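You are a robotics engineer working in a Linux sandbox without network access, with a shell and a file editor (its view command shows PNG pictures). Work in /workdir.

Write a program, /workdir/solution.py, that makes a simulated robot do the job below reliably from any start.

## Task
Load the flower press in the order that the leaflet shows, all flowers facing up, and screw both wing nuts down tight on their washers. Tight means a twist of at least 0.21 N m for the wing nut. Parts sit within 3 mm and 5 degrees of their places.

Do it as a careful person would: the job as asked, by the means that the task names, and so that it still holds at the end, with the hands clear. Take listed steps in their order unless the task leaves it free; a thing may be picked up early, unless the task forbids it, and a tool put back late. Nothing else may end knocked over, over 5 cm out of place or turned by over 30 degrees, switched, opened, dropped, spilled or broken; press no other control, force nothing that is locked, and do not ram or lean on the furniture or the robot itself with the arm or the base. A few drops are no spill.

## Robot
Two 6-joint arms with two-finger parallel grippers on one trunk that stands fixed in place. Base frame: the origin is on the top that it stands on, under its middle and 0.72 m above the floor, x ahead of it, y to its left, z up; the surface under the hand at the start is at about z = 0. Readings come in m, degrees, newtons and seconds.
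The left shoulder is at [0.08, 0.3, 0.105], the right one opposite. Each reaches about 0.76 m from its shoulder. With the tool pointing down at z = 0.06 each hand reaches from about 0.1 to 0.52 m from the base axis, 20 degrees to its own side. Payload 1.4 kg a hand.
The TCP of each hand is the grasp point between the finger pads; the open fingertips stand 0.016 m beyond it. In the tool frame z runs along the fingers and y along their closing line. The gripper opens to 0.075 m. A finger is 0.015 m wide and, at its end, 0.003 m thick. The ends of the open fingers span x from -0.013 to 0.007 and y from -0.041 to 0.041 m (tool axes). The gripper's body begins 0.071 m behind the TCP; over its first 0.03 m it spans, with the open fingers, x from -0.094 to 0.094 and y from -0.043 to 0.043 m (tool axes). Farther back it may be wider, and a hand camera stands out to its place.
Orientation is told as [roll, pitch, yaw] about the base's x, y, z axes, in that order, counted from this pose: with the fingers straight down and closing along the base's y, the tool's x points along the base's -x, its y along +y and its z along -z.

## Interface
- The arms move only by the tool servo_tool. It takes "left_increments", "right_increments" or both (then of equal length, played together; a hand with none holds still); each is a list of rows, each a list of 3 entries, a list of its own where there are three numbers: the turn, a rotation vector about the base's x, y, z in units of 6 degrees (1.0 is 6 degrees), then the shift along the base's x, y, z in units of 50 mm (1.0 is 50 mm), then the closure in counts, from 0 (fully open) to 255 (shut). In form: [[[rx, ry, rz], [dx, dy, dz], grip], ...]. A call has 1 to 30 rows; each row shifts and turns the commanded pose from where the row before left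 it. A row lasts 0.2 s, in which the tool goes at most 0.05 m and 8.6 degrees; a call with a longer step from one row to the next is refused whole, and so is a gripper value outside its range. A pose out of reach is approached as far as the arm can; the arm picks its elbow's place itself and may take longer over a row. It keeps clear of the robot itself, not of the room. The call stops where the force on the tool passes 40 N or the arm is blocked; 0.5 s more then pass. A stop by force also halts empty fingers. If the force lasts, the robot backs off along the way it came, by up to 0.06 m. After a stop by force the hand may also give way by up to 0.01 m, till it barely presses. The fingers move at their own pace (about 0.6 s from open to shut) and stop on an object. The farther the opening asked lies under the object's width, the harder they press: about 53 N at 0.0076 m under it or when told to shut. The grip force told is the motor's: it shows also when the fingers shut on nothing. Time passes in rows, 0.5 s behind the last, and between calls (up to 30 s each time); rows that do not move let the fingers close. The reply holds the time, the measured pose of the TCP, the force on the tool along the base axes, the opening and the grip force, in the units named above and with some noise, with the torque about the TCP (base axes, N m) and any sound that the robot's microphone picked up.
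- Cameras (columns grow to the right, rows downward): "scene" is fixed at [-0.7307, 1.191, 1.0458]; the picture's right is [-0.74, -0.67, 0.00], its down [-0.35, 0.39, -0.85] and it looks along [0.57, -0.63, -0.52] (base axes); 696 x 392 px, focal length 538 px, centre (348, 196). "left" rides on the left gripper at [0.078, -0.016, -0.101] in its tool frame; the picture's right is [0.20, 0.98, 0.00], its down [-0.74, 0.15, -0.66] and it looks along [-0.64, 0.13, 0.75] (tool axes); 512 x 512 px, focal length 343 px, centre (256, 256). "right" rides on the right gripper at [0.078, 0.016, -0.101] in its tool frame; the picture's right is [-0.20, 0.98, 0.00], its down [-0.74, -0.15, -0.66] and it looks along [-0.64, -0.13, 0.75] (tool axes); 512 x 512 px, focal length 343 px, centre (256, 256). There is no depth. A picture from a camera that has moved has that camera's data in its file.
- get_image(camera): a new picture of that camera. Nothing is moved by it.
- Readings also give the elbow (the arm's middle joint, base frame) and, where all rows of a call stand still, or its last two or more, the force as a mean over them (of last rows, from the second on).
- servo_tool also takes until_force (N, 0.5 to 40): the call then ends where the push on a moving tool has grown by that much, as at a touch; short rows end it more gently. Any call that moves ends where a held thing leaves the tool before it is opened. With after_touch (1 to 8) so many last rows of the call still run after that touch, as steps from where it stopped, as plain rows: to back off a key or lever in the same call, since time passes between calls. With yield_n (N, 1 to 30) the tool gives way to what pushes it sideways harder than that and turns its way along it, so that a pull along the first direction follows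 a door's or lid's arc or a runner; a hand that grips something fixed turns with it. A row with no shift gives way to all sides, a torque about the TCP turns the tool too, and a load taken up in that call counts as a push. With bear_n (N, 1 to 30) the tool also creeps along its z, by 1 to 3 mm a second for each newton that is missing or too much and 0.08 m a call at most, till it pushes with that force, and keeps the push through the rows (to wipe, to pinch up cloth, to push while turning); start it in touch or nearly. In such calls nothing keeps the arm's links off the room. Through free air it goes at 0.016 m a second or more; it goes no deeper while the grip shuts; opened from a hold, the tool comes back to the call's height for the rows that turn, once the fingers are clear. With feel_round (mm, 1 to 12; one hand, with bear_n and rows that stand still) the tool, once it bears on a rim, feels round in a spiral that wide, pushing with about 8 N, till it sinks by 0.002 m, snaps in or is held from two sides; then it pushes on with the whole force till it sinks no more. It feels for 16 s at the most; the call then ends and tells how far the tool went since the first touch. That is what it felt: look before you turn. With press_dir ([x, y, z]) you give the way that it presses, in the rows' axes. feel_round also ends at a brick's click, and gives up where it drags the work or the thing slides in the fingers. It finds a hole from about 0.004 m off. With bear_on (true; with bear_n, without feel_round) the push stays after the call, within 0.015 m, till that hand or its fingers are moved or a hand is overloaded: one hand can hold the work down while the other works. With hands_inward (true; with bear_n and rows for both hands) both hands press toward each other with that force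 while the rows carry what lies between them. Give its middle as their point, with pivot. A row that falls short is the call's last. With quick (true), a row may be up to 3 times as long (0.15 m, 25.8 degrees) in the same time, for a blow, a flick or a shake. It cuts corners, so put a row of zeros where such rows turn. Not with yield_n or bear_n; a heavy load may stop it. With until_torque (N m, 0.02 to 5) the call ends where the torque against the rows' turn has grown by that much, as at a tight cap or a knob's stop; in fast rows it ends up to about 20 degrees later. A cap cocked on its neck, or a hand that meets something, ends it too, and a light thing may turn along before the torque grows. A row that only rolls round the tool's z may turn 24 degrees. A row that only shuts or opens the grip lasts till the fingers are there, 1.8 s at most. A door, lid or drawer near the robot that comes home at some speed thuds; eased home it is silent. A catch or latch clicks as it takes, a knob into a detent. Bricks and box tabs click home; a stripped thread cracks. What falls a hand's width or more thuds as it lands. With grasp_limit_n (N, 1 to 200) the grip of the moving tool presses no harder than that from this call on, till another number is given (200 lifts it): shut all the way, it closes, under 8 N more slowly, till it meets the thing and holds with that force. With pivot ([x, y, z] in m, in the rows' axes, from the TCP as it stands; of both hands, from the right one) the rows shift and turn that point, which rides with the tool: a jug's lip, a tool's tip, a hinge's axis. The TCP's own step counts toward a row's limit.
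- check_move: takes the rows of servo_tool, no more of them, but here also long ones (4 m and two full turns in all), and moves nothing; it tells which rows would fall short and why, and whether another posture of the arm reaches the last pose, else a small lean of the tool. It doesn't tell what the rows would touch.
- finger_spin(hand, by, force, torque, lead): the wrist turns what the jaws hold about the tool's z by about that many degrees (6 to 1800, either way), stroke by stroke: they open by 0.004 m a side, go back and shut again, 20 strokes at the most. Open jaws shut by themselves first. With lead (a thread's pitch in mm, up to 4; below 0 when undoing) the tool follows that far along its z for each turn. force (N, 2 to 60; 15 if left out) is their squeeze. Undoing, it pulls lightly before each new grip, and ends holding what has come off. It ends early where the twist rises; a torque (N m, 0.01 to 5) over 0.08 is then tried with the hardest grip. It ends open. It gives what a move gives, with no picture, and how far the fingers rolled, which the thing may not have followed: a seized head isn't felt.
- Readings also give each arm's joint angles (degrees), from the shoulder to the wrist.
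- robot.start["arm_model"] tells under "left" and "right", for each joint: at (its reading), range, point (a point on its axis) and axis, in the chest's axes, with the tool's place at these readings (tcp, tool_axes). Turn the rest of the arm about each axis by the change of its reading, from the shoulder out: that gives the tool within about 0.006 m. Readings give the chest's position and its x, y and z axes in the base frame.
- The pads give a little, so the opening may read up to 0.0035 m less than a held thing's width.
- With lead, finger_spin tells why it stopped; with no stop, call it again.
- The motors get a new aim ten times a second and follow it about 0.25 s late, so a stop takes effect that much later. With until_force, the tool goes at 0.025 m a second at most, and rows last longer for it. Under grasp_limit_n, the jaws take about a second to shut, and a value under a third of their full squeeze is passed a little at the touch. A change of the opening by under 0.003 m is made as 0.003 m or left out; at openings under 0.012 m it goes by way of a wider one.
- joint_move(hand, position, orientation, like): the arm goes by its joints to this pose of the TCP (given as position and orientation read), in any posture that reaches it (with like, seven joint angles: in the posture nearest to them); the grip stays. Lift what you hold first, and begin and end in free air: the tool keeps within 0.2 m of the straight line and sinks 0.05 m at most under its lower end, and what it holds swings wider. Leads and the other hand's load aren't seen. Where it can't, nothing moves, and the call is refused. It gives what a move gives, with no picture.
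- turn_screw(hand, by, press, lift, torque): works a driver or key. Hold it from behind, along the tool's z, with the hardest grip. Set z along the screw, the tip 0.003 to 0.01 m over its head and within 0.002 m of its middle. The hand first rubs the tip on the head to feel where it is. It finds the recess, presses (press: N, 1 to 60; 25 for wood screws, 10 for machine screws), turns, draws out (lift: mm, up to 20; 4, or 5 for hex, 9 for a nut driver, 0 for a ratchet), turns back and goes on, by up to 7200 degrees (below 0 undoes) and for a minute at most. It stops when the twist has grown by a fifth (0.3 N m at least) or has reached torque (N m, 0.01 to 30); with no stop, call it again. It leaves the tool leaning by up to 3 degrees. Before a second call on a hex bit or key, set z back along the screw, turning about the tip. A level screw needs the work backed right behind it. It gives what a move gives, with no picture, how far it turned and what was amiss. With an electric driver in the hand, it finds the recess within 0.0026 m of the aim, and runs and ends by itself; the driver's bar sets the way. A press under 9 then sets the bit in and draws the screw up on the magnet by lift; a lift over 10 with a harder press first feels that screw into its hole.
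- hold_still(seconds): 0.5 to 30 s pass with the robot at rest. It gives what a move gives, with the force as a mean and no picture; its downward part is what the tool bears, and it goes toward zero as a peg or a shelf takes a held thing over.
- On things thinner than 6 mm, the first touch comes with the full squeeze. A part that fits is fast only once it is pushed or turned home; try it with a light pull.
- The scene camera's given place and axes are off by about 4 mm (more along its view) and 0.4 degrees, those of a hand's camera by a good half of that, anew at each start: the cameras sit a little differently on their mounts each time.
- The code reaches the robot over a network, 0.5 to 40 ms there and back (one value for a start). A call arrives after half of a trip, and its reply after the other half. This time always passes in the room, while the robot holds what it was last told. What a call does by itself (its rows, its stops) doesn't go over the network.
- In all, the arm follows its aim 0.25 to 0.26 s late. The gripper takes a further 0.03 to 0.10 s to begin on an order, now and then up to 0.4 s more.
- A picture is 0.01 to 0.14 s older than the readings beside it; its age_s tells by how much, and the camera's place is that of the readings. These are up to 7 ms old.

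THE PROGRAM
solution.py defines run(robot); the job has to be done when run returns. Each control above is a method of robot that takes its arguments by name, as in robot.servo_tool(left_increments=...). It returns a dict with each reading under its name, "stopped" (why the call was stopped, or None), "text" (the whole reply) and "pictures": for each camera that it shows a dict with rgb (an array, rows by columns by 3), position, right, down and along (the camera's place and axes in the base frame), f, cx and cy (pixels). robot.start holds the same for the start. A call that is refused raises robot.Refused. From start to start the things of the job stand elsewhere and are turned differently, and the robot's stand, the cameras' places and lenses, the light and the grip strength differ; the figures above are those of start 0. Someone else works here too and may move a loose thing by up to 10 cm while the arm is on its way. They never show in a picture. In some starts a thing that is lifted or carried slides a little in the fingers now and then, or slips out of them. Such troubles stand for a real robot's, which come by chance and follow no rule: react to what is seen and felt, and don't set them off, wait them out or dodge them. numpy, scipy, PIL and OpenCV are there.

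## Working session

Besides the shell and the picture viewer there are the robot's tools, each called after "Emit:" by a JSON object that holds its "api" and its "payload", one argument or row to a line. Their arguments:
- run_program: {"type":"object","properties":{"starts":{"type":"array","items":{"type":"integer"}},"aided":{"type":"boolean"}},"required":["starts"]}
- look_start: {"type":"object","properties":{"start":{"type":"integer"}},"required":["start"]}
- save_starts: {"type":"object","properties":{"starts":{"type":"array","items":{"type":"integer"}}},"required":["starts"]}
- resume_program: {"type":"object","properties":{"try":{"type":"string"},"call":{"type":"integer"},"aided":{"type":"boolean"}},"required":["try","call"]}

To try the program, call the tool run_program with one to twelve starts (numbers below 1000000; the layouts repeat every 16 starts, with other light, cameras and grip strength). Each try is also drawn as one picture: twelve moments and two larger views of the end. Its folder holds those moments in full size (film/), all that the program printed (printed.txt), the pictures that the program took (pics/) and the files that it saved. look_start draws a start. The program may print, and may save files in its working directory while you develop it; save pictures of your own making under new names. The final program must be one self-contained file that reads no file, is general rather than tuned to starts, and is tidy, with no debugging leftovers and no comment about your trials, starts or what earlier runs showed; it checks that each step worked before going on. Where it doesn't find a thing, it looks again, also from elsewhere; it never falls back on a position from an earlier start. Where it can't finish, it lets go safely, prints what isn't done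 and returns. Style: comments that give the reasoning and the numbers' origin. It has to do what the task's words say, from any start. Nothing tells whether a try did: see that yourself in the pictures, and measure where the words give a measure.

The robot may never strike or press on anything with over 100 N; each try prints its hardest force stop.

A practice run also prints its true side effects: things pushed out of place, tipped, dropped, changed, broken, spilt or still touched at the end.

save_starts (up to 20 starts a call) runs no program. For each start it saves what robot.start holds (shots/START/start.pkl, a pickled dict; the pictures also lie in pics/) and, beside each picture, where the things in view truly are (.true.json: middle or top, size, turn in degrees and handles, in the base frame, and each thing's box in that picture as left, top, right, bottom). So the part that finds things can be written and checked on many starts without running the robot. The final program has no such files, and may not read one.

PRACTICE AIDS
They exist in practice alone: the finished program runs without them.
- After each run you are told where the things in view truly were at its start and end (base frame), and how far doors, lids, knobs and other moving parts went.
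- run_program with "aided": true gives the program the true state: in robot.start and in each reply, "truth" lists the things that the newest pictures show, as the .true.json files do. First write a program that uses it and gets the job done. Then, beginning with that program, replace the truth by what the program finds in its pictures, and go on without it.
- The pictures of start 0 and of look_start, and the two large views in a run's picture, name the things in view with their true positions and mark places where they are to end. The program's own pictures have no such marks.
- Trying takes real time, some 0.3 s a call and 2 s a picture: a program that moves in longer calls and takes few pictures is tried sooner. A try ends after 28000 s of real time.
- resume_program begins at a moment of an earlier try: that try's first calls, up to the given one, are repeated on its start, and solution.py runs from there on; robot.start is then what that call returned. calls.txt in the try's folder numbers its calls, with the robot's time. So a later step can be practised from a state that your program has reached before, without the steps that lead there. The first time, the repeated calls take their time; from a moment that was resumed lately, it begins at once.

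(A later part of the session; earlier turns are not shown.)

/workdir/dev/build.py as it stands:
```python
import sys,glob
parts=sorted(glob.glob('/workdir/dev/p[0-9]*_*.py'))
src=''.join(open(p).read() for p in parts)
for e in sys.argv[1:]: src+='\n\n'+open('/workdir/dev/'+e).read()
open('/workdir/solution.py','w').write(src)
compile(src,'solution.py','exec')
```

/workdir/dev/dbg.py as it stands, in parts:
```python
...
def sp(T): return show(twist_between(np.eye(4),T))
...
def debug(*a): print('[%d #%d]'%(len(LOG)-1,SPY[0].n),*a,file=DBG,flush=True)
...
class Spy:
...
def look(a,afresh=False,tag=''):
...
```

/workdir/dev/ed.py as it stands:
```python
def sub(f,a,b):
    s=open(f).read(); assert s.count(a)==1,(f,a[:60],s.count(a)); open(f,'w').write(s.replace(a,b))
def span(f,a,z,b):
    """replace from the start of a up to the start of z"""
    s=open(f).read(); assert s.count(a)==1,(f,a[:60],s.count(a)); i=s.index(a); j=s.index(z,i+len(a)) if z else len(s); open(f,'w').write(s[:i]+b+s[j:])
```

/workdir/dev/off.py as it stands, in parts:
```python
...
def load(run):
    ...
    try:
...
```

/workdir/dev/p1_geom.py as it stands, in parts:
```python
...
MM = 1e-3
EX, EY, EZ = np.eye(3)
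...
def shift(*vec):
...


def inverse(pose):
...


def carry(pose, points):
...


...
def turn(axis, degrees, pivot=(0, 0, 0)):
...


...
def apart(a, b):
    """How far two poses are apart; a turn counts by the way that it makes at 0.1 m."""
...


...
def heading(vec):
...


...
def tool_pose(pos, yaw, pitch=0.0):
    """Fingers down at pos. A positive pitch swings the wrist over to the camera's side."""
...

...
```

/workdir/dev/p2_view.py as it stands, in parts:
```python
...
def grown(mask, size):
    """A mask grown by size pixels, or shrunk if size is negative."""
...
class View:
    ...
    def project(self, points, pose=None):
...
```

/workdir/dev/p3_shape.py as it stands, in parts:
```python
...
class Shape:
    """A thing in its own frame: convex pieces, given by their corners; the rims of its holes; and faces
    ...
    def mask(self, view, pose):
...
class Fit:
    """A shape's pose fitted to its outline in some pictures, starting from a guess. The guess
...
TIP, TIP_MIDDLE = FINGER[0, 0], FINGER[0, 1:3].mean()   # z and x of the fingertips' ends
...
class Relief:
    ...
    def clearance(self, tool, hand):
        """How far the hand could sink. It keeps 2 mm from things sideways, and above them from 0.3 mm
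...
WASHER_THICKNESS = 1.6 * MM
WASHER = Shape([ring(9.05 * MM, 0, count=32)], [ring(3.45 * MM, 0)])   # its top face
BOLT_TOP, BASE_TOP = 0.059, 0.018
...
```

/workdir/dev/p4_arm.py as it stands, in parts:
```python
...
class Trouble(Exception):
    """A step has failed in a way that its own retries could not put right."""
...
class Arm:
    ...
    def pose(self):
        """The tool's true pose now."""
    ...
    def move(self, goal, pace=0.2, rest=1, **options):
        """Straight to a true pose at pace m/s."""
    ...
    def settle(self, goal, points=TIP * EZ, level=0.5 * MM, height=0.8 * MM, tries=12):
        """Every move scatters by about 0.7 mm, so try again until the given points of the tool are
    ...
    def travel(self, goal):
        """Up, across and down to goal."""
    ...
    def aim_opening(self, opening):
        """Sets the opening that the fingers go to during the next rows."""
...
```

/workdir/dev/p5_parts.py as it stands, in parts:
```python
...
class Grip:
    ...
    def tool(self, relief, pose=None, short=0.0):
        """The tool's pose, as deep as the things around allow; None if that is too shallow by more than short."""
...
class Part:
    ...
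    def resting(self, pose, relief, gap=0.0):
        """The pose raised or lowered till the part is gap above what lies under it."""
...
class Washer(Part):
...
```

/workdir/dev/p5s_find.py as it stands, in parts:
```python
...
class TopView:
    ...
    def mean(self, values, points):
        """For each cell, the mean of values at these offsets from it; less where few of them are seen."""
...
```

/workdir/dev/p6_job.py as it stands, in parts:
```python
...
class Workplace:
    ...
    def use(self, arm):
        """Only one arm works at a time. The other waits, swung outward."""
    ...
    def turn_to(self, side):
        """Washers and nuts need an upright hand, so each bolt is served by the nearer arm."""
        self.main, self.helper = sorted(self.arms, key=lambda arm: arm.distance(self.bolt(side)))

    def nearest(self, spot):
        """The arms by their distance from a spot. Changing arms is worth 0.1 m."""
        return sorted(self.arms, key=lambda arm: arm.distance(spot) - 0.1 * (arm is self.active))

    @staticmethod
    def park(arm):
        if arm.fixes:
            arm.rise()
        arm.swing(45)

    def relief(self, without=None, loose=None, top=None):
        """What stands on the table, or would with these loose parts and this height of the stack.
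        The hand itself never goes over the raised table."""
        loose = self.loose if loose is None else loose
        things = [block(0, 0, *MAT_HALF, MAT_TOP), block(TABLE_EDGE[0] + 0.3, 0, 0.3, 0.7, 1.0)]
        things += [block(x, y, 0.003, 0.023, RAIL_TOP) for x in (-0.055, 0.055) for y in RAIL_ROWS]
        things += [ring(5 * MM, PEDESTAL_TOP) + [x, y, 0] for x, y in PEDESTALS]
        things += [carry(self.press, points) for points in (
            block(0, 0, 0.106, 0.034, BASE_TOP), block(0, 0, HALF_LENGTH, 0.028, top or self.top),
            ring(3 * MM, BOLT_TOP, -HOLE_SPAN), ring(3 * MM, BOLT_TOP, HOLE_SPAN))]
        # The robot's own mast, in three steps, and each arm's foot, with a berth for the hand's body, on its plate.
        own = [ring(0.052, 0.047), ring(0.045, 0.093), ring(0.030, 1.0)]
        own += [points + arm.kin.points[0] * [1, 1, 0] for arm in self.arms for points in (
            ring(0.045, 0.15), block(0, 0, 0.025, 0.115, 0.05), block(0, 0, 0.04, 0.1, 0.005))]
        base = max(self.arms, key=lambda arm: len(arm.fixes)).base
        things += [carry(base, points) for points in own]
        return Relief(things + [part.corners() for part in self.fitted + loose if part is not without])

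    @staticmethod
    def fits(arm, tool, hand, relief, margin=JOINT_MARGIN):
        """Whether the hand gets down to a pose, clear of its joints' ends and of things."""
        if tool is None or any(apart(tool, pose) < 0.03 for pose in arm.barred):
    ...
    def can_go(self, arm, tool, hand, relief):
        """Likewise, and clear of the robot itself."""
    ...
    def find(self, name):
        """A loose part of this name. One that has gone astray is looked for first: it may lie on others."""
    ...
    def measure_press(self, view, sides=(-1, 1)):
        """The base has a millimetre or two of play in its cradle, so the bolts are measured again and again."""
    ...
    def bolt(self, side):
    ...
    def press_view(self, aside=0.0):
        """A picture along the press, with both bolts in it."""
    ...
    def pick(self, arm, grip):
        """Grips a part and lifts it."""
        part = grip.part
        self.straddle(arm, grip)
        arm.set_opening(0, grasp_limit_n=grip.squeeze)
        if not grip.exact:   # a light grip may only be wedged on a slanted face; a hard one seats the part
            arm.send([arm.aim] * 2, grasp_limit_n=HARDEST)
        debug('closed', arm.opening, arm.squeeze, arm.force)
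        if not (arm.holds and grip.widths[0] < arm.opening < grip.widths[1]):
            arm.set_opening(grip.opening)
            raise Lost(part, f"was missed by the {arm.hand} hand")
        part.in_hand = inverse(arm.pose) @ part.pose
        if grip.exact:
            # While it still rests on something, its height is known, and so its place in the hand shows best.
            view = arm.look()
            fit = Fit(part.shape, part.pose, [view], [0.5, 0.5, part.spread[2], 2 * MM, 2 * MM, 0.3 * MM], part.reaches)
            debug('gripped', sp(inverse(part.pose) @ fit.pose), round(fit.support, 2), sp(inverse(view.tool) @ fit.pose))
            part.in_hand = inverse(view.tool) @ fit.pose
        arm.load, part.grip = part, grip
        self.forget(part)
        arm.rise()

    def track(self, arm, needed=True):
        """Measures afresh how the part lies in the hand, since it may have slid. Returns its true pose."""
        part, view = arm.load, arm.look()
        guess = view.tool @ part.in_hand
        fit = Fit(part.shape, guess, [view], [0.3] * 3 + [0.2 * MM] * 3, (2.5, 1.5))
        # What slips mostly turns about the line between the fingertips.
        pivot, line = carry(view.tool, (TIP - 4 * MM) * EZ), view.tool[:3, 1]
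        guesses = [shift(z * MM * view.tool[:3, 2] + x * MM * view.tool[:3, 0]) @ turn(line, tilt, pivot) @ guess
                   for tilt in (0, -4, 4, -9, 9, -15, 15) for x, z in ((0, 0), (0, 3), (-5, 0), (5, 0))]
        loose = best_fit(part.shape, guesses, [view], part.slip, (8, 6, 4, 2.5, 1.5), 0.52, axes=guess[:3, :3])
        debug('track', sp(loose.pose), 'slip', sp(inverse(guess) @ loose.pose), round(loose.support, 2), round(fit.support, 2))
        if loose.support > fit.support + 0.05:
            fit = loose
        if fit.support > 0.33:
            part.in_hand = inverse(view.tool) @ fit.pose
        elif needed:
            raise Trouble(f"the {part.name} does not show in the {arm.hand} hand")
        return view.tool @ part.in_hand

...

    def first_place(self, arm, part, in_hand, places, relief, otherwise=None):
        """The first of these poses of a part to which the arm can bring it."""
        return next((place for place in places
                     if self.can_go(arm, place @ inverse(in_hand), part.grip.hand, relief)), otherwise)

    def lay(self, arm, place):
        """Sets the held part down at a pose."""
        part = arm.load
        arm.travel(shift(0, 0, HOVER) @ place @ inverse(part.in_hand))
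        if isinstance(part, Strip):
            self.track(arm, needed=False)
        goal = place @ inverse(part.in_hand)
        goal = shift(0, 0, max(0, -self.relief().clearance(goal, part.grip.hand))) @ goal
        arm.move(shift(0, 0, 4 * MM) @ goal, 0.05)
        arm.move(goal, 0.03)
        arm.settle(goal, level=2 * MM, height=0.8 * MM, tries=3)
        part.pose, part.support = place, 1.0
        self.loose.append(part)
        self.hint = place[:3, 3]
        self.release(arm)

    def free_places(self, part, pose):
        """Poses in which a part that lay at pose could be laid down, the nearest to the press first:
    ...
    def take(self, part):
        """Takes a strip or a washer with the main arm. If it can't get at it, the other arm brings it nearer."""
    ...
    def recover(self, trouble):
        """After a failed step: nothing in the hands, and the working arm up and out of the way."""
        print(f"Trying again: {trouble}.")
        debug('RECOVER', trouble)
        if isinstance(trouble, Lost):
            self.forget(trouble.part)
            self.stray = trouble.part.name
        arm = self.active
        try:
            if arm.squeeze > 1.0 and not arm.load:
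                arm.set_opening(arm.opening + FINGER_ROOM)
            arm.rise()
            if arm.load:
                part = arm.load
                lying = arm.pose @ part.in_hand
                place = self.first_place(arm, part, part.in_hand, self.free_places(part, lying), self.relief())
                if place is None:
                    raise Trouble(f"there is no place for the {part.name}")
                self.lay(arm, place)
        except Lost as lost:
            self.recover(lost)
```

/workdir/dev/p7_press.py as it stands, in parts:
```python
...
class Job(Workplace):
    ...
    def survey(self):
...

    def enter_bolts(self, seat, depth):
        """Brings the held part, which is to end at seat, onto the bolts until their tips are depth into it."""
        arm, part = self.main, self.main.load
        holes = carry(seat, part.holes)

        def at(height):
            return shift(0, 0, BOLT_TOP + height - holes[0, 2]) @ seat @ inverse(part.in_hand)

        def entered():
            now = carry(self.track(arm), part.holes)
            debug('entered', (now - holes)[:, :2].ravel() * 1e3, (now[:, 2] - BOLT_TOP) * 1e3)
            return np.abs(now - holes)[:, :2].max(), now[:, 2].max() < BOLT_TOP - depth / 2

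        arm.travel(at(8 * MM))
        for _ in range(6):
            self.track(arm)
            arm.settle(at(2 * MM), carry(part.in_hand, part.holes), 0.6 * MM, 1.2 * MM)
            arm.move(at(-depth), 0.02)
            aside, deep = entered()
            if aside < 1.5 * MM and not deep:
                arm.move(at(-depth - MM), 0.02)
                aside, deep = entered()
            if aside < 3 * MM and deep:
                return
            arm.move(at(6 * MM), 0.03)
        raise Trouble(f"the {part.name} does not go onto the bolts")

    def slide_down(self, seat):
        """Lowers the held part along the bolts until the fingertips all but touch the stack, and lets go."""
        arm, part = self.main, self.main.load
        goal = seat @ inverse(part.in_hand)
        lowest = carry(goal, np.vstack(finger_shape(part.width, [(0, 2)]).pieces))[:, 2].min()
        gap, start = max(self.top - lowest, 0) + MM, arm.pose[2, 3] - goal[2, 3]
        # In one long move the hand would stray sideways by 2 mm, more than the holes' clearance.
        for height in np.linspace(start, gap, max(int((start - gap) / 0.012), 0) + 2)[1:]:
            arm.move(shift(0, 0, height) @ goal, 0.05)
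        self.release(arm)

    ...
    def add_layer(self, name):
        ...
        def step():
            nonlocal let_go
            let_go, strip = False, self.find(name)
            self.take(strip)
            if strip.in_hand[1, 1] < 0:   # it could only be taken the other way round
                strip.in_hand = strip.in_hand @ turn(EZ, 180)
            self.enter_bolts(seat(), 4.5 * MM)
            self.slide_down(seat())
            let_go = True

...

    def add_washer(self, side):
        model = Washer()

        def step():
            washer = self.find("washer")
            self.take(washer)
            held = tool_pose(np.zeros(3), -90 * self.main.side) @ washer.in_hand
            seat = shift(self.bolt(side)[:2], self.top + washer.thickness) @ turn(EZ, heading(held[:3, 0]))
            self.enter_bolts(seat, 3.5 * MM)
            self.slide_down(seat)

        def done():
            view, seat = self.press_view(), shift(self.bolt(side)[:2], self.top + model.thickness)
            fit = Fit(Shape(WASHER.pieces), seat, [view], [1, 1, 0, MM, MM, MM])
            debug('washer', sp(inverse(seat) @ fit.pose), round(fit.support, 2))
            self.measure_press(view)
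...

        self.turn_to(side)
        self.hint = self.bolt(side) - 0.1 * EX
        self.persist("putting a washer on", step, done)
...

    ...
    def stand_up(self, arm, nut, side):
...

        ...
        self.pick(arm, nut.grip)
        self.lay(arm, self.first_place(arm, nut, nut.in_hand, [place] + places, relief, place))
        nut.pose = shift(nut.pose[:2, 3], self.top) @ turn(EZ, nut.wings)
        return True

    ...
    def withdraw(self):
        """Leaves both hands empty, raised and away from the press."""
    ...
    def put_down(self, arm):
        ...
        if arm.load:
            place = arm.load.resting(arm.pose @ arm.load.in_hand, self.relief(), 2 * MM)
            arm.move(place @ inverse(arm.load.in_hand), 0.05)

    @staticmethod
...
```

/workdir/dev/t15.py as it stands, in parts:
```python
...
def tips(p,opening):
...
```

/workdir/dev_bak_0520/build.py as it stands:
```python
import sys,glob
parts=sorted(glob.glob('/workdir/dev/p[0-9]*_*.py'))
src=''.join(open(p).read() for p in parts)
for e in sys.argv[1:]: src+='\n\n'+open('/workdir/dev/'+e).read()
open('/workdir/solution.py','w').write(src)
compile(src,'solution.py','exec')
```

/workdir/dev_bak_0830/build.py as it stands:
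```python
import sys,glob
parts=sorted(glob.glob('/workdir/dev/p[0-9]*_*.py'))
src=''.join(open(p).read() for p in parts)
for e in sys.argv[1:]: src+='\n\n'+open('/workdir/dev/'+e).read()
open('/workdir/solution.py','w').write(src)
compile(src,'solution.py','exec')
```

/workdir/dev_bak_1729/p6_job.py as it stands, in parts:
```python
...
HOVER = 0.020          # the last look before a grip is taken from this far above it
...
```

```bash
cd /workdir/runs; cat > /tmp/st3.py <<'E'
import glob,re,numpy as np
np.set_printoptions(linewidth=200,suppress=True,precision=1)
num=lambda s:np.array([float(x) for x in re.findall(r'-?\d+\.?\d*(?:e-?\d+)?',s)])
n=0;sup=[];near=[]
for f in sorted(glob.glob('0[345]*/debug.txt')):
    if f<'033': continue
    L=open(f).read().split('\n')
    for i,l in enumerate(L):
        if ' on tip ' in l:
            t=[k for k in L[max(i-6,0):i] if ' track ' in k]; p=[k for k in L[max(i-6,0):i] if ' press ' in k]
            if p: near.append(num(p[-1].split('array')[-1]))
            if not t: continue
            a=re.findall(r'\[([^\]]*)\]',t[-1]); s=num(t[-1].split(']')[-1]); n+=1; sup.append(s[1])
            nx=[k for k in L[i:i+8] if 'on bolt' in k or 'RECOVER' in k]
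            if s[0]>s[1]+.05 or s[1]<.4: print(f[:12],l.split()[0],num(a[2]),s*100,'|',' '.join(k.split(']',1)[1][:40] for k in nx[:2]))
print(n,np.percentile(sup,[0,5,25,50])*100); near=np.array(near); print(near.mean(0),near.std(0))
# second pushes
rows=[]
for f in sorted(glob.glob('0[345]*/debug.txt')):
    if f<'032': continue
    E=[(int(l.split()[0][1:]),num(re.findall(r'\[([^\]]*)\]',l)[2])) for l in open(f) if ' entered ' in l]
    for (i,h),(j,g) in zip(E,E[1:]):
        if j==i+1 and len(h)==2: rows.append(np.r_[np.sort(h),g.max()])
rows=np.array(rows); print(rows[np.argsort(rows[:,1])].T)
E
python3 /tmp/st3.py | cut -c1-250
```

```text
046_start177 [140 [-2.4  0.2  1.6 -0.1 -2.2 -2.5] [44. 35.] |  on bolt 56.2 50 [0.42] expected (np.flo  on bolt 56.3 -27 [0.4] expected (np.flo
62 [35. 44. 51. 55.]
[0.4 0.2] [0.8 0.3]
[[ -2.4  -6.1  -6.3  -5.4  -3.3  -2.4  -3.5  -5.8  -4.4  -6.   -4.6  -8.  -10.3  -7.3  -8.   -5.2  -4.7  -5.2  -0.5  -0.1  -4.5  -0.1  -7.   -4.5  -0.4   0.   -0.    0.1  -5.4   0.1  -0.6   0.2
   -5.3   0.5  -7.1   0.1   0.5  -7.7   0.8   0.7   0.8   0.6   0.7   0.6   0.7  -8.9   0.3]
 [ -2.2  -2.1  -2.   -1.7  -1.7  -1.6  -1.6  -1.3  -1.1  -1.1  -0.9  -0.8  -0.7  -0.6  -0.6  -0.3  -0.2  -0.2  -0.2  -0.1  -0.1  -0.1   0.    0.1   0.1   0.1   0.2   0.2   0.2   0.2   0.3   0.5
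    0.5   0.5   0.6   0.6   0.7   0.7   0.8   0.8   0.8   0.8   0.8   0.8   0.9   1.    1.4]
 [ -4.5  -5.5  -5.8  -5.2  -5.4  -5.1  -5.2  -5.9  -6.2  -5.6  -6.7  -6.   -5.2  -6.2  -5.   -5.6  -5.6  -4.5  -3.9  -7.1  -6.1  -7.5  -3.2  -2.4  -6.3  -7.3  -6.8  -6.   -5.8   0.1   0.7  -5.5
   -5.9   0.9  -2.7  -0.1   1.1  -2.    0.7   0.7   0.8  -3.6   0.8   1.    0.8   1.1   1.1]]
```

```bash
cd /workdir/dev; cat > e.py <<'E'
from ed import *
# tracking
sub('p6_job.py','''        if loose.support > fit.support + 0.05:
            fit = loose
        if fit.support > 0.33:
''','''        # A slip along the line of sight would show only in a small part's size, which the light falsifies as much.
        moved = np.abs(view.project(carry(loose.pose, part.holes)) - view.project(carry(fit.pose, part.holes))).max()
        debug('   moved', round(moved, 1))
        if loose.support > fit.support + 0.05 and moved > 1.5:
            fit = loose
        if fit.support > min(0.33, 0.75 * part.support):   # a washer that mirrors the dark hand shows poorly
''')
sub('p6_job.py','''            part.in_hand = inverse(view.tool) @ fit.pose
        arm.load, part.grip = part, grip''','''            part.in_hand, part.support = inverse(view.tool) @ fit.pose, fit.support
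        arm.load, part.grip = part, grip''')
# letting go above a place
span('p6_job.py','    def first_place(','        arm.move(shift(0, 0, 4 * MM) @ goal, 0.05)','''    @staticmethod
    def hand_for(part, place, in_hand, relief, fall=0.04):
        """The hand's pose for letting a part go at a place. It stays higher, by up to fall,
        if the fingers reach farther down than the part."""
        goal = place @ inverse(in_hand)
        return shift(0, 0, np.clip(-relief.clearance(goal, part.grip.hand), 0, fall)) @ goal

    def first_place(self, arm, part, in_hand, places, relief, fall=0.0):
        """The first of these poses of a part to which the arm can bring it, or None."""
        return next((place for place in places if self.can_go(
            arm, self.hand_for(part, place, in_hand, relief, fall), part.grip.hand, relief)), None)

    def lay(self, arm, place):
        """Sets the held part down at a pose."""
        part, relief = arm.load, self.relief()
        arm.travel(shift(0, 0, HOVER) @ self.hand_for(part, place, part.in_hand, relief))
        if isinstance(part, Strip):
            self.track(arm, needed=False)
        goal = self.hand_for(part, place, part.in_hand, relief)
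''')
sub('p6_job.py','''                lying = arm.pose @ part.in_hand
                place = self.first_place(arm, part, part.in_hand, self.free_places(part, lying), self.relief())
''','''                places = self.free_places(part, arm.pose @ part.in_hand)
                place = self.first_place(arm, part, part.in_hand, places, self.relief(), 0.03)
''')
sub('p7_press.py','''        self.lay(arm, self.first_place(arm, nut, nut.in_hand, [place] + places, relief, place))
''','''        better = self.first_place(arm, nut, nut.in_hand, [place] + places, relief)   # as it has come to lie in the hand
        self.lay(arm, place if better is None else better)
''')
sub('p7_press.py','''            place = arm.load.resting(arm.pose @ arm.load.in_hand, self.relief(), 2 * MM)
            arm.move(place @ inverse(arm.load.in_hand), 0.05)
''','''            part, relief = arm.load, self.relief()
            place = part.resting(arm.pose @ part.in_hand, relief, 2 * MM)
            arm.move(self.hand_for(part, place, part.in_hand, relief), 0.05)
''')
# entering
span('p7_press.py','    def enter_bolts(','    def slide_down(','''    def enter_bolts(self, seat, depth):
        """Brings the held part, which is to end at seat(), onto the bolts until their tips are depth into it."""
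        arm, part = self.main, self.main.load

        def at(height, along=0.0):
            rise = BOLT_TOP + height - carry(seat(), part.holes)[0, 2]
            return shift(0, along * arm.side, rise) @ seat() @ inverse(part.in_hand)

        def entered():
            """How far the holes are beside the bolts, and how far each is below the tips."""
            now = carry(self.track(arm), part.holes)
            debug('entered', (now - carry(seat(), part.holes))[:, :2].ravel() * 1e3, (now[:, 2] - BOLT_TOP) * 1e3)
            return np.abs(now - carry(seat(), part.holes))[:, :2].max(), BOLT_TOP - now[:, 2]

        arm.travel(at(12 * MM))   # a strip that has tipped in the fingers hangs up to 9 mm lower
        for along in np.array([0, 0, 1, -1, 1, -1]) * MM:   # along the press, the pictures tell a place least well
            self.track(arm)
            arm.settle(at(2 * MM, along), carry(part.in_hand, part.holes), 0.6 * MM, 1.2 * MM)
            arm.move(at(-depth, along), 0.02)
            aside, below = entered()
            # Caught on a tip's taper, it needs a little more push. On the tips' flats it would only slide in the hand.
            if aside < 1.5 * MM + abs(along) and below.max() > -0.3 * MM and below.min() < depth / 2:
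                arm.move(at(-depth - MM, along), 0.02)
                aside, below = entered()
            if aside < 3 * MM and below.min() > depth / 2:
                return
            # The base may have shifted in its cradle, so the part is held aside for a new look at the bolts.
            arm.move(at(10 * MM), 0.03)
            arm.move(shift(-part.width / 2 - 0.018, 0, 0) @ at(10 * MM), 0.1)
            view = arm.look()
            view.clear &= ~grown(part.shape.mask(view, view.tool @ part.in_hand), 4)
            self.measure_press(view)
            arm.move(at(8 * MM), 0.1)
        raise Trouble(f"the {part.name} does not go onto the bolts")

''')
sub('p7_press.py','self.enter_bolts(seat(), 4.5 * MM)','self.enter_bolts(seat, 4.5 * MM)')
span('p7_press.py','    def add_washer(','        self.turn_to(side)\n        self.hint = self.bolt(side) - 0.1 * EX','''    def push_down(self, side):
        """A washer can catch askew on the bolt. The fingertips, one on each side of the bolt, level it and push it home."""
        arm = self.use(self.main)
        goal = (tool_pose([*self.bolt(side)[:2], self.top + WASHER_THICKNESS + MM + TIP], -90 * arm.side)
                @ shift(-TIP_MIDDLE, 0, 0))
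        arm.aim_opening(0.012)   # halfway between the bolt's width and the washer's
        arm.travel(shift(0, 0, 0.018) @ goal)
        arm.settle(shift(0, 0, 0.018) @ goal, level=MM)
        arm.move(goal, 0.02)
        arm.rise()

    def add_washer(self, side):
        model = Washer()

        def seat():
            return shift(self.bolt(side)[:2], self.top + model.thickness)

        def in_place():
            view = self.press_view()
            fit = Fit(Shape(WASHER.pieces), seat(), [view], [1, 1, 0, MM, MM, MM])
            debug('washer', sp(inverse(seat()) @ fit.pose), round(fit.support, 2))
            self.measure_press(view)
            model.pose = fit.pose
            return fit.support > 0.45 and apart(seat(), fit.pose) < 4 * MM

        def step():
            washer = self.find("washer")
            self.take(washer)
            held = tool_pose(np.zeros(3), -90 * self.main.side) @ washer.in_hand
            spun = turn(EZ, heading(held[:3, 0]))   # it is round, so it may stay as it lies in the hand
            self.enter_bolts(lambda: seat() @ spun, 3.5 * MM)
            self.slide_down(seat() @ spun)
            self.stray, self.hint = "washer", seat()[:3, 3]   # until it shows in its place

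        def done():
            if in_place():
                return True
            if np.linalg.norm((self.hint - self.bolt(side))[:2]) > 0.02:
                return False
            self.push_down(side)
            return in_place()

''')
E
PYTHONPATH=. python3 e.py; grep -n "first_place" p*.py; cat chaos.py | head -60; cat e21.py; grep -n "def persist" -A16 p7_press.py
```

```text
p6_job.py:342:    def first_place(self, arm, part, in_hand, places, relief, fall=0.0):
p6_job.py:386:        place = self.first_place(arm, part, inverse(grip.tool(relief)) @ part.pose,
p6_job.py:444:                place = self.first_place(arm, part, part.in_hand, places, self.relief(), 0.03)
p7_press.py:251:        place = self.first_place(arm, nut, in_hand, places, relief)
p7_press.py:256:        better = self.first_place(arm, nut, nut.in_hand, [place] + places, relief)   # as it has come to lie in the hand
import random
RNG=random.Random()
CHANCE={'pad':.2,'pink blotter':.35,'yellow blotter':.35,'purple blotter':.35,'lid':.3,'washer':.4,'wing nut':.25}
REAL_PICK=Workplace.pick
def pick(job,arm,grip):
    arm.doom=RNG.randrange(0,4) if RNG.random()<CHANCE[grip.part.name] else None
    REAL_PICK(job,arm,grip)
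Workplace.pick=pick
PLAY2=Arm.play_rows
def play_rows3(a,aims,**o):
    if a.load and getattr(a,'doom',None) is not None and len(aims)>=4 and apart(a.aim,aims[-1])>.015:
        a.doom-=1
        if a.doom<0:
            a.doom=None
            k=RNG.randrange(0,len(aims)-2); g=a.grip; wide=int(np.clip(255*(1-(a.opening+.012)/MAX_OPENING),0,255))
            aims=aims[:k+4]; count=[0]; real=a.row
            def row(before,aim):
                r=real(before,aim); r[2]=wide if count[0]>=k else g; count[0]+=1; return r
            a.row=row
            try: PLAY2(a,aims+[aims[-1]]*2)
            finally: del a.row
            debug('CHAOS drop',a.load.name,sp(a.pose@a.load.in_hand)); print('CHAOS',a.load.name,np.round((a.pose@a.load.in_hand)[:3,3]*1e3))
            return 'chaos'
    return PLAY2(a,aims,**o)
Arm.play_rows=play_rows3
def run(robot):
    robot=Spy(robot); job=Job(robot)
    job.main,job.helper=job.helper,job.main; job.press=turn(EZ,-90*job.main.side)
    try:
        job.survey(); order=['purple blotter','pad','pink blotter','pad','lid']
        for name in order: job.add_layer(name); print('laid',name)
    except Trouble as e: print('TROUBLE',e)
    job.withdraw()
23:    def persist(self, what, step, done):
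24-        """Repeats a step until a look shows that it has worked."""
25-        for _ in range(TRIES):
26-            try:
27-                step()
28-            except FAILURES as failure:
29-                self.recover(failure)
30-            if done():
31-                self.stray = None
32-                debug('DONE', what, self.main.reply['time_s'])
33-                return
34-        raise Trouble(f"{what} has failed {TRIES} times")
35-
36-    def survey(self):
37-        for arm in (self.helper, self.main):
38-            for view in self.calibrate(arm):
39-                self.note(view, "pad", [RAIL_TOP + 3 * MM])
```

```bash
cd /workdir/dev; cat > e22.py <<'E'
def run(robot):
    robot=Spy(robot); job=Job(robot); job.survey(); res=[]
    arm=job.main; depth=4.5*MM
    try:
        for name in ('pad','purple blotter'):
            part=job.find(name); job.take(part)
            seat=lambda: shift(0,0,job.top+part.thickness)@job.press
            def at(height,along=0.):
                return shift(0,along*arm.side,BOLT_TOP+height-carry(seat(),part.holes)[0,2])@seat()@inverse(part.in_hand)
            arm.travel(at(12*MM))
            for along in np.array([1,-1,1.6,-1.6,2.2,-2.2,1.3,-1.3])*MM:
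                job.track(arm)
                arm.settle(at(2*MM,along),carry(part.in_hand,part.holes),.5*MM,1.2*MM)
                pre=carry(arm.pose@part.in_hand,part.holes)-carry(seat(),part.holes)
                arm.move(at(-3.5*MM,along),.02)
                hand=carry(arm.pose@part.in_hand,part.holes)-carry(seat(),part.holes)
                now=carry(job.track(arm),part.holes); post=now-carry(seat(),part.holes)
                arm.move(at(10*MM),.03)
                arm.move(shift(-part.width/2-.018,0,0)@at(10*MM),.1)
                view=arm.look(); view.clear&=~grown(part.shape.mask(view,view.tool@part.in_hand),4)
                job.measure_press(view); arm.move(at(8*MM),.1)
                debug('RES',name[:3],round(along*1e3,1),np.r_[pre[0,1],hand[0,1],post[0,1],post[:,0]]*1e3,(now[:,2]-BOLT_TOP)*1e3)
            job.enter_bolts(seat,depth); job.slide_down(seat()); job.top+=part.thickness
            job.measure_press(job.press_view())
    except Trouble as e: print('TROUBLE',e)
    job.withdraw()
E
python3 build.py dbg.py e22.py
```

```text
(no output)
```

Emit:
{"api": "run_program", "payload": {
  "starts": [218,172,185]
}}

```text
start 218: the program ran to its end; ended at 301 s after 288 calls; force stops 0; side effects: none; picture: runs/054_start218/film.png
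truly, at the start (base frame, m): corrugated card pad middle [0.275, 0.195, 0.017], turned 0.0 degrees; flower blotter middle [0.275, -0.177, 0.016], turned 0.0 degrees; corrugated card pad middle [0.275, 0.277, 0.017], turned 0.0 degrees; flower blotter middle [0.275, -0.259, 0.016], turned 0.0 degrees; corrugated card pad middle [0.275, 0.359, 0.017], turned 0.0 degrees; flower blotter middle [0.275, -0.095, 0.016], turned 0.0 degrees; corrugated card pad middle [0.275, 0.441, 0.017], turned 0.0 degrees; flower press lid middle [0.275, -0.34, 0.02], turned 0.0 degrees; flower press base middle [0.275, 0.05, 0.033], turned -90.0 degrees; project board middle [0.275, 0.05, 0.008], turned -90.0 degrees; leaflet middle [0.534, -0.014, 0.273], turned -94.0 degrees; filled resin mould middle [0.7, 0.33, 0.146], turned 90.0 degrees; yellow t-shirt middle [0.14, 0.64, 0.032], its own corners (two of the hem, then the upper outer ends) [[0.144, 0.561, 0.001], [0.141, 0.633, 0.001], [0.244, 0.679, 0.001], [0.065, 0.579, 0.001]], the middle of its top edge [0.165, 0.734, 0.002], 21% lying open; dish of teal paint middle [0.71, 0.44, 0.148], turned 90.0 degrees
truly, at the end (base frame, m): corrugated card pad middle [0.274, 0.05, 0.02], turned -90.0 degrees; flower blotter middle [0.275, -0.177, 0.016], turned 0.0 degrees; corrugated card pad middle [0.275, 0.277, 0.017], turned 0.0 degrees; flower blotter middle [0.275, -0.259, 0.016], turned 0.0 degrees; corrugated card pad middle [0.275, 0.359, 0.017], turned 0.0 degrees; flower blotter middle [0.274, 0.049, 0.023], turned -90.0 degrees; corrugated card pad middle [0.275, 0.441, 0.017], turned 0.0 degrees; flower press lid middle [0.275, -0.34, 0.02], turned 0.0 degrees; washer middle [0.19, 0.025, 0.017], turned -90.0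 degrees; washer middle [0.19, -0.025, 0.017], turned -90.0 degrees; wing nut middle [0.143, -0.013, 0.006], turned -48.0 degrees; yellow t-shirt middle [0.14, 0.64, 0.032], its own corners (two of the hem, then the upper outer ends) [[0.144, 0.561, 0.001], [0.141, 0.633, 0.001], [0.244, 0.679, 0.001], [0.065, 0.579, 0.001]], the middle of its top edge [0.165, 0.734, 0.002], 21% lying open; leaflet middle [0.037, -0.403, -0.187], turned -90.0 degrees; flower press base middle [0.275, 0.05, 0.033], turned -90.0 degrees; project board middle [0.275, 0.05, 0.008], turned -90.0 degrees

start 172: the program ran to its end; ended at 306 s after 296 calls; force stops 0; side effects: none; picture: runs/054_start172/film.png
truly, at the start (base frame, m): corrugated card pad middle [0.275, 0.395, 0.017], turned 0.0 degrees; flower blotter middle [0.275, 0.023, 0.016], turned 0.0 degrees; corrugated card pad middle [0.275, 0.477, 0.017], turned 0.0 degrees; flower blotter middle [0.275, -0.059, 0.016], turned 0.0 degrees; corrugated card pad middle [0.275, 0.559, 0.017], turned 0.0 degrees; flower blotter middle [0.275, 0.105, 0.016], turned 0.0 degrees; corrugated card pad middle [0.275, 0.641, 0.017], turned 0.0 degrees; flower press lid middle [0.275, -0.14, 0.02], turned 0.0 degrees; washer middle [0.19, 0.175, 0.017], turned -90.0 degrees; wing nut middle [0.12, 0.224, 0.005], turned 137.0 degrees; wing nut middle [0.218, 0.265, 0.011], turned -92.0 degrees; flower press base middle [0.275, 0.25, 0.033], turned -90.0 degrees; project board middle [0.275, 0.25, 0.008], turned -90.0 degrees; leaflet middle [0.521, 0.223, 0.273], turned -84.0 degrees; badge shell middle [0.725, -0.28, 0.143], turned 90.0 degrees; badge shell middle [0.725, -0.355, 0.143], turned 90.0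 degrees
truly, at the end (base frame, m): corrugated card pad middle [0.275, 0.249, 0.02], turned -90.0 degrees; flower blotter middle [0.275, 0.023, 0.016], turned 0.0 degrees; corrugated card pad middle [0.275, 0.477, 0.017], turned 0.0 degrees; flower blotter middle [0.275, -0.059, 0.016], turned 0.0 degrees; corrugated card pad middle [0.275, 0.559, 0.017], turned 0.0 degrees; flower blotter middle [0.274, 0.249, 0.023], turned -90.0 degrees; corrugated card pad middle [0.275, 0.641, 0.017], turned 0.0 degrees; flower press lid middle [0.275, -0.14, 0.02], turned 0.0 degrees; washer middle [0.19, 0.225, 0.017], turned -90.0 degrees; washer middle [0.19, 0.175, 0.017], turned -90.0 degrees; wing nut middle [0.12, 0.224, 0.005], turned 137.0 degrees; wing nut middle [0.218, 0.265, 0.011], turned -92.0 degrees; flower press base middle [0.275, 0.25, 0.033], turned -90.0 degrees; project board middle [0.275, 0.25, 0.008], turned -90.0 degrees; leaflet middle [0.521, 0.223, 0.273], turned -84.0 degrees; yellow t-shirt middle [0.14, 0.84, 0.032], its own corners (two of the hem, then the upper outer ends) [[0.144, 0.761, 0.001], [0.141, 0.833, 0.001], [0.244, 0.879, 0.001], [0.065, 0.779, 0.001]], the middle of its top edge [0.165, 0.934, 0.002], 21% lying open

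start 185: the program ran to its end; ended at 296 s after 281 calls; force stops 0; side effects: none; picture: runs/054_start185/film.png
truly, at the start (base frame, m): corrugated card pad middle [0.275, 0.195, 0.017], turned 0.0 degrees; flower blotter middle [0.275, -0.177, 0.016], turned 0.0 degrees; corrugated card pad middle [0.275, 0.277, 0.017], turned 0.0 degrees; flower blotter middle [0.275, -0.259, 0.016], turned 0.0 degrees; corrugated card pad middle [0.275, 0.359, 0.017], turned 0.0 degrees; flower blotter middle [0.275, -0.095, 0.016], turned 0.0 degrees; corrugated card pad middle [0.275, 0.441, 0.017], turned 0.0 degrees; flower press lid middle [0.275, -0.34, 0.02], turned 0.0 degrees; wing nut middle [0.123, 0.17, 0.005], turned -117.0 degrees; wing nut middle [0.116, -0.067, 0.005], turned -61.0 degrees; flower press base middle [0.275, 0.05, 0.033], turned -90.0 degrees; project board middle [0.275, 0.05, 0.008], turned -90.0 degrees; leaflet middle [0.526, -0.034, 0.273], turned -94.0 degrees; filled resin mould middle [0.7, 0.33, 0.146], turned 90.0 degrees; yellow t-shirt middle [0.14, 0.64, 0.032], its own corners (two of the hem, then the upper outer ends) [[0.144, 0.561, 0.001], [0.141, 0.633, 0.001], [0.244, 0.679, 0.001], [0.065, 0.579, 0.001]], the middle of its top edge [0.165, 0.734, 0.002], 21% lying open; round gift tag middle [0.715, -0.332, 0.154], turned 90.0 degrees
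truly, at the end (base frame, m): corrugated card pad middle [0.275, 0.051, 0.02], turned -90.0 degrees; flower blotter middle [0.275, -0.177, 0.016], turned 0.0 degrees; corrugated card pad middle [0.275, 0.277, 0.017], turned 0.0 degrees; flower blotter middle [0.275, -0.259, 0.016], turned 0.0 degrees; corrugated card pad middle [0.275, 0.359, 0.017], turned 0.0 degrees; flower blotter middle [0.275, 0.05, 0.023], turned -90.0 degrees; corrugated card pad middle [0.275, 0.441, 0.017], turned 0.0 degrees; flower press lid middle [0.275, -0.34, 0.02], turned 0.0 degrees; washer middle [0.19, 0.025, 0.017], turned -90.0 degrees; washer middle [0.19, -0.025, 0.017], turned -90.0 degrees; wing nut middle [0.123, 0.17, 0.005], turned -117.0 degrees; wing nut middle [0.116, -0.067, 0.005], turned -61.0 degrees; yellow t-shirt middle [0.14, 0.64, 0.032], its own corners (two of the hem, then the upper outer ends) [[0.144, 0.561, 0.001], [0.141, 0.633, 0.001], [0.244, 0.679, 0.001], [0.065, 0.579, 0.001]], the middle of its top edge [0.165, 0.734, 0.002], 21% lying open
```

```bash
cd /workdir/runs; for d in 054*; do echo $d; grep -E "RES| press " $d/debug.txt | sed 's/array//g; s/  */ /g' | cut -d']' -f2- | awk '/press/{p=$0; next} {print $0, "|", p} END{print p}' | cut -c1-190; done
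```

```text
054_start172
 RES pad 1.0 [ 1.22 1.21 1.22 -0.24 0.6 ] [-1.72 -2.13] |  press [ 0. 0. -89.83 0.26 0.35 0. ] 0.51 [([0.11, 0.33]), ([0.48, 0.33])]
 RES pad -1.0 [-1. -0.61 -0.94 0.77 -0.21] [-2.9 -2.67] |  press [ 0. 0. -89.99 0.53 0.09 0. ] 0.56 [([ 0.51, -0.26]), ([ 0.04, -0.26])]
 RES pad 1.6 [ 1.88 1.32 0.6 -0.07 -0.52] [-3.5 -3.62] |  press [ 0. 0. -89.99 0.41 0.02 0. ] 0.49 [([-0.13, -0.07]), ([-0.12, -0.07])]
 RES pad -1.6 [-1.77 -1.35 -1.54 -1.86 -0.98] [0.48 0.76] |  press [ 0. 0. -90.01 0.58 0.12 0. ] 0.55 [([0.19, 0.1 ]), ([0.15, 0.1 ])]
 RES pad 2.2 [ 2.03 1.91 2.14 -1.39 -0.56] [0.58 0.6 ] |  press [ 0. 0. -89.98 0.55 0.09 0. ] 0.59 [([-0.06, -0.02]), ([ 0.01, -0.02])]
 RES pad -2.2 [-2.34 -2.29 -3.02 -1.46 -0.6 ] [0.31 0.63] |  press [ 0. 0. -90.03 0.48 0.13 0. ] 0.5 [([0.01, 0.04]), ([-0.14, 0.04])]
 RES pad 1.3 [ 1.36 1.53 1.25 -1.38 -1.98] [-0.13 0.54] |  press [ 0. 0. -89.95 0.54 0.15 0. ] 0.5 [([-0.06, 0.02]), ([0.18, 0.02])]
 RES pad -1.3 [-1.19 -1.44 -0.98 -0.72 0.34] [-4.34 -4.31] |  press [ 0. 0. -90. 0.4 -0.01 0. ] 0.52 [([-0.07, -0.16]), ([-0.21, -0.16])]
 RES pur 1.0 [1.12 0.55 0.63 0.21 0.09] [-2. -1.73] |  press [ 0. 0. -89.94 0.47 -0.91 0. ] 0.6 [([-0.03, -0.34]), ([ 0.06, -0.34])]
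 RES pur -1.0 [-0.63 -1.57 -1.8 -1.3 -1.35] [0.68 0.56] |  press [ 0. -0. -89.91 0.53 -1.05 0. ] 0.57 [([ 0.02, -0.14]), ([ 0.1 , -0.14])]
 RES pur 1.6 [ 1.74 1.2 0.99 -2.84 -2.43] [0.53 0.35] |  press [ 0. -0. -90.14 0.57 -0.7 0. ] 0.62 [([0.38, 0.36]), ([-0.29, 0.36])]
 RES pur -1.6 [-1.88 -2.53 -2.63 -1.81 -1.28] [0.58 0.47] |  press [ 0. -0. -90.25 0.38 -0.66 0. ] 0.59 [([-0.03, 0.04]), ([-0.35, 0.04])]
 RES pur 2.2 [ 2.15 1.96 0.77 -1.51 -2.23] [-3.61 0.48] |  press [ 0. -0. -90.16 0.59 -0.62 0. ] 0.6 [([0.08, 0.04]), ([0.33, 0.03])]
 RES pur -2.2 [-2.45 -3.01 -3.53 -0.72 -0.77] [0.4 0.24] |  press [ 0. -0. -90.14 0.61 -0.63 0. ] 0.61 [([-0.01, -0.01]), ([ 0.07, -0.01])]
 RES pur 1.3 [ 1.52 1.57 0.88 -0.3 -0.16] [-3.85 -2.76] |  press [ 0. -0. -89.99 0.5 -1.01 0. ] 0.58 [([-0.32, -0.38]), ([ 0.1 , -0.38])]
 RES pur -1.3 [-1.47 -1.8 -2.54 -1.97 -1.66] [0.76 0.53] |  press [ 0. -0. -90.14 0.64 -0.64 0. ] 0.62 [([0.34, 0.37]), ([-0.08, 0.37])]
 press [ 0. -0. -90.2 0.16 -0.46 0. ] 0.57 [([-0.39, 0.17]), ([-0.57, 0.18])]
054_start185
 RES pad 1.0 [1.08 1.56 1.15 0.13 0.27] [-3.16 -0.93] |  press [ 0. 0. -90.03 0.59 0.22 0. ] 0.57 [([0.76, 0.38]), ([0.51, 0.38])]
 RES pad -1.0 [-0.57 -0.52 -0.22 0.41 0.31] [-1.62 -7.37] |  press [ 0. -0. -89.99 0.57 -0.26 0. ] 0.58 [([-0.08, -0.48]), ([ 0.04, -0.48])]
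 RES pad 1.6 [ 2.2 2.65 2.68 -0.54 -0.78] [0.48 0.48] |  press [ 0. -0. -90.01 0.54 -0.11 0. ] 0.61 [([-0.01, 0.16]), ([-0.06, 0.16])]
 RES pad -1.6 [-1.77 -1.68 -0.76 -0.4 0.37] [-3.45 -3.26] |  press [ 0. -0. -90.08 0.48 -0.2 0. ] 0.49 [([ 0.04, -0.1 ]), ([-0.15, -0.1 ])]
 RES pad 2.2 [ 2.58 2.61 2.37 -0.01 0.43] [0.7 0.72] |  press [ 0. -0. -90.03 0.58 -0.2 0. ] 0.59 [([0.03, 0.01]), ([0.17, 0.01])]
 RES pad -2.2 [-2.48 -2.39 -2.44 -0.09 0.57] [0.67 0.73] |  press [ 0. -0. -90.04 0.67 -0.2 0. ] 0.57 [([0.1, 0. ]), ([0.06, 0. ])]
 RES pad 1.3 [ 1.7 1.29 1.55 -0.95 -0.4 ] [-3.71 -3.56] |  press [ 0. -0. -90.03 0.4 0.16 0. ] 0.56 [([-0.28, 0.36]), ([-0.24, 0.36])]
 RES pad -1.3 [-1.58 -0.79 -0.51 -0.65 -0.65] [-2.48 -2.79] |  press [ 0. -0. -90.05 0.62 -0.28 0. ] 0.58 [([ 0.25, -0.45]), ([ 0.18, -0.45])]
 RES pur 1.0 [ 1.26 0.82 1.23 0.24 -0.28] [-1.91 -1.36] |  press [ 0. -0. -90.25 0.06 0.14 0. ] 0.6 [([0.21, 0.63]), ([-0.8 , 0.64])]
 RES pur -1.0 [-1.18 -0.64 -0.63 -1.24 -1.45] [-3.84 0.5 ] |  press [ 0. -0. -90.36 0.01 -0.36 0. ] 0.59 [([ 0.11, -0.5 ]), ([-0.22, -0.5 ])]
 RES pur 1.6 [ 1.59 1.63 1.39 -0.26 0.14] [-2.69 -1.87] |  press [ 0. -0. -90.36 -0.01 -0.12 0. ] 0.6 [([-0.02, 0.24]), ([-0.03, 0.24])]
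 RES pur -1.6 [-1.53 -1.02 -0.71 -0.68 -0.46] [-2.59 -3.6 ] |  press [ 0. -0. -90.6 -0.29 -0.3 0. ] 0.57 [([ 0.06, -0.18]), ([-0.61, -0.18])]
 RES pur 2.2 [ 2.38 1.83 2.05 -1.57 -0.41] [-1.64 -3.68] |  press [ 0. -0. -90.69 -0.54 0.68 0. ] 0.52 [([-0.12, 0.98]), ([-0.38, 0.99])]
 RES pur -2.2 [-2.41 -1.96 -2.33 -0.49 -0.18] [0.75 0.65] |  press [ 0. -0. -90.53 -0.29 0.64 0. ] 0.55 [([ 0.02, -0.04]), ([ 0.48, -0.04])]
 RES pur 1.3 [ 1.32 1.13 1.32 -0.86 -0.51] [-3.31 -2.23] |  press [ 0. -0. -90.73 -0.38 0.57 0. ] 0.56 [([ 0.21, -0.08]), ([-0.38, -0.07])]
 RES pur -1.3 [-0.94 -1.11 -0.57 -0.7 -0.12] [-3.37 -2.5 ] |  press [ 0. -0. -90.73 -0.38 -0.09 0. ] 0.57 [([-0.01, -0.65]), ([ 0.01, -0.65])]
 press [ 0. -0. -90. 0.52 -0.4 0. ] 0.61 [([-0.15, -0.3 ]), ([ 1.95, -0.32])]
054_start218
 RES pad 1.0 [1.55 1.5 0.68 0.66 0.69] [-3.39 -1.98] |  press [ 0. 0. -91.12 -1.1 0.31 0. ] 0.55 [([0.6 , 0.55]), ([-2.19, 0.58])]
 RES pad -1.0 [-0.91 -0.34 -1.51 -0.27 -0.18] [-0.22 0.36] |  press [ 0. 0. -91.26 -1.28 0.22 0. ] 0.56 [([ 0.01, -0.1 ]), ([-0.38, -0.09])]
 RES pad 1.6 [1.58 1.27 1.17 0.16 0.57] [-3.16 0.34] |  press [ 0. 0. -91.2 -1.15 0.11 0. ] 0.58 [([ 0.05, -0.1 ]), ([ 0.22, -0.1 ])]
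 RES pad -1.6 [-1.47 -1.62 -1.81 -0.3 -0.06] [0.6 0.4] |  press [ 0. 0. -91.16 -1.13 0.05 0. ] 0.58 [([-0.03, -0.06]), ([ 0.07, -0.06])]
 RES pad 2.2 [ 2.55 2.6 2.36 -0.01 -0.14] [0.98 0.44] |  press [ 0. 0. -91.21 -1.19 0.09 0. ] 0.6 [([0.01, 0.03]), ([-0.12, 0.03])]
 RES pad -2.2 [-2.17 -2.08 -2.72 -0.04 0.55] [0.3 0.48] |  press [ 0. 0. -91.12 -1.16 -0.03 0. ] 0.6 [([-0.09, -0.11]), ([ 0.16, -0.12])]
 RES pad 1.3 [1.36 0.85 0.93 0.61 1.37] [-4.45 -0.07] |  press [ 0. 0. -91.22 -1.31 -0.28 0. ] 0.59 [([-0.01, -0.26]), ([-0.29, -0.25])]
 RES pad -1.3 [-1.55 -1.74 -1.62 0.26 0.67] [0.92 0.52] |  press [ 0. 0. -91.27 -1.29 -0.31 0. ] 0.6 [([ 0.1 , -0.03]), ([-0.06, -0.03])]
 RES pur 1.0 [1.12 1.68 0.72 0.67 0.89] [-1.94 -2.32] |  press [ 0. 0. -90.23 0.45 -0.77 0. ] 0.53 [([ 0.61, -0.15]), ([ 0.47, -0.15])]
 RES pur -1.0 [-0.89 -0.97 -1.6 0.59 1.01] [0.7 0.72] |  press [ 0. 0. -90.18 0.5 -0.93 0. ] 0.5 [([-0.02, -0.15]), ([ 0.11, -0.15])]
 RES pur 1.6 [1.41 1.66 1.26 0.42 0.92] [-3.27 -3.13] |  press [ 0. 0. -90.21 0.5 -0.88 0. ] 0.49 [([0.04, 0.05]), ([-0.04, 0.05])]
 RES pur -1.6 [-1.73 -1.69 -2.09 -0.79 -0.39] [0.6 0.48] |  press [ 0. 0. -90.26 0.45 -1.05 0. ] 0.51 [([ 0.02, -0.17]), ([-0.12, -0.17])]
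 RES pur 2.2 [ 2.63 1.51 1.3 -0.15 -0.25] [-3.16 -2.58] |  press [ 0. 0. -90.22 0.48 -0.94 0. ] 0.52 [([-0.03, 0.11]), ([0.08, 0.11])]
 RES pur -2.2 [-2.12 -1.81 -2.46 0.29 0.69] [0.75 0.65] |  press [ 0. 0. -90.18 0.52 -1.03 0. ] 0.5 [([-0.01, -0.09]), ([ 0.1 , -0.09])]
 RES pur 1.3 [1.31 1.09 1.31 0.04 1.33] [-3.17 -2.57] |  press [ 0. 0. -90.1 0.67 -0.97 0. ] 0.52 [([0.04, 0.07]), ([0.27, 0.06])]
 RES pur -1.3 [-1.54 -1.26 -1.53 0.24 0.86] [0.79 0.58] |  press [ 0. 0. -90.21 0.57 -1.01 0. ] 0.53 [([ 0.05, -0.04]), ([-0.26, -0.04])]
 press [ 0. 0. -90.02 0.4 -0.66 0. ] 0.51 [([-0.44, 0.35]), ([0.1 , 0.35])]
```

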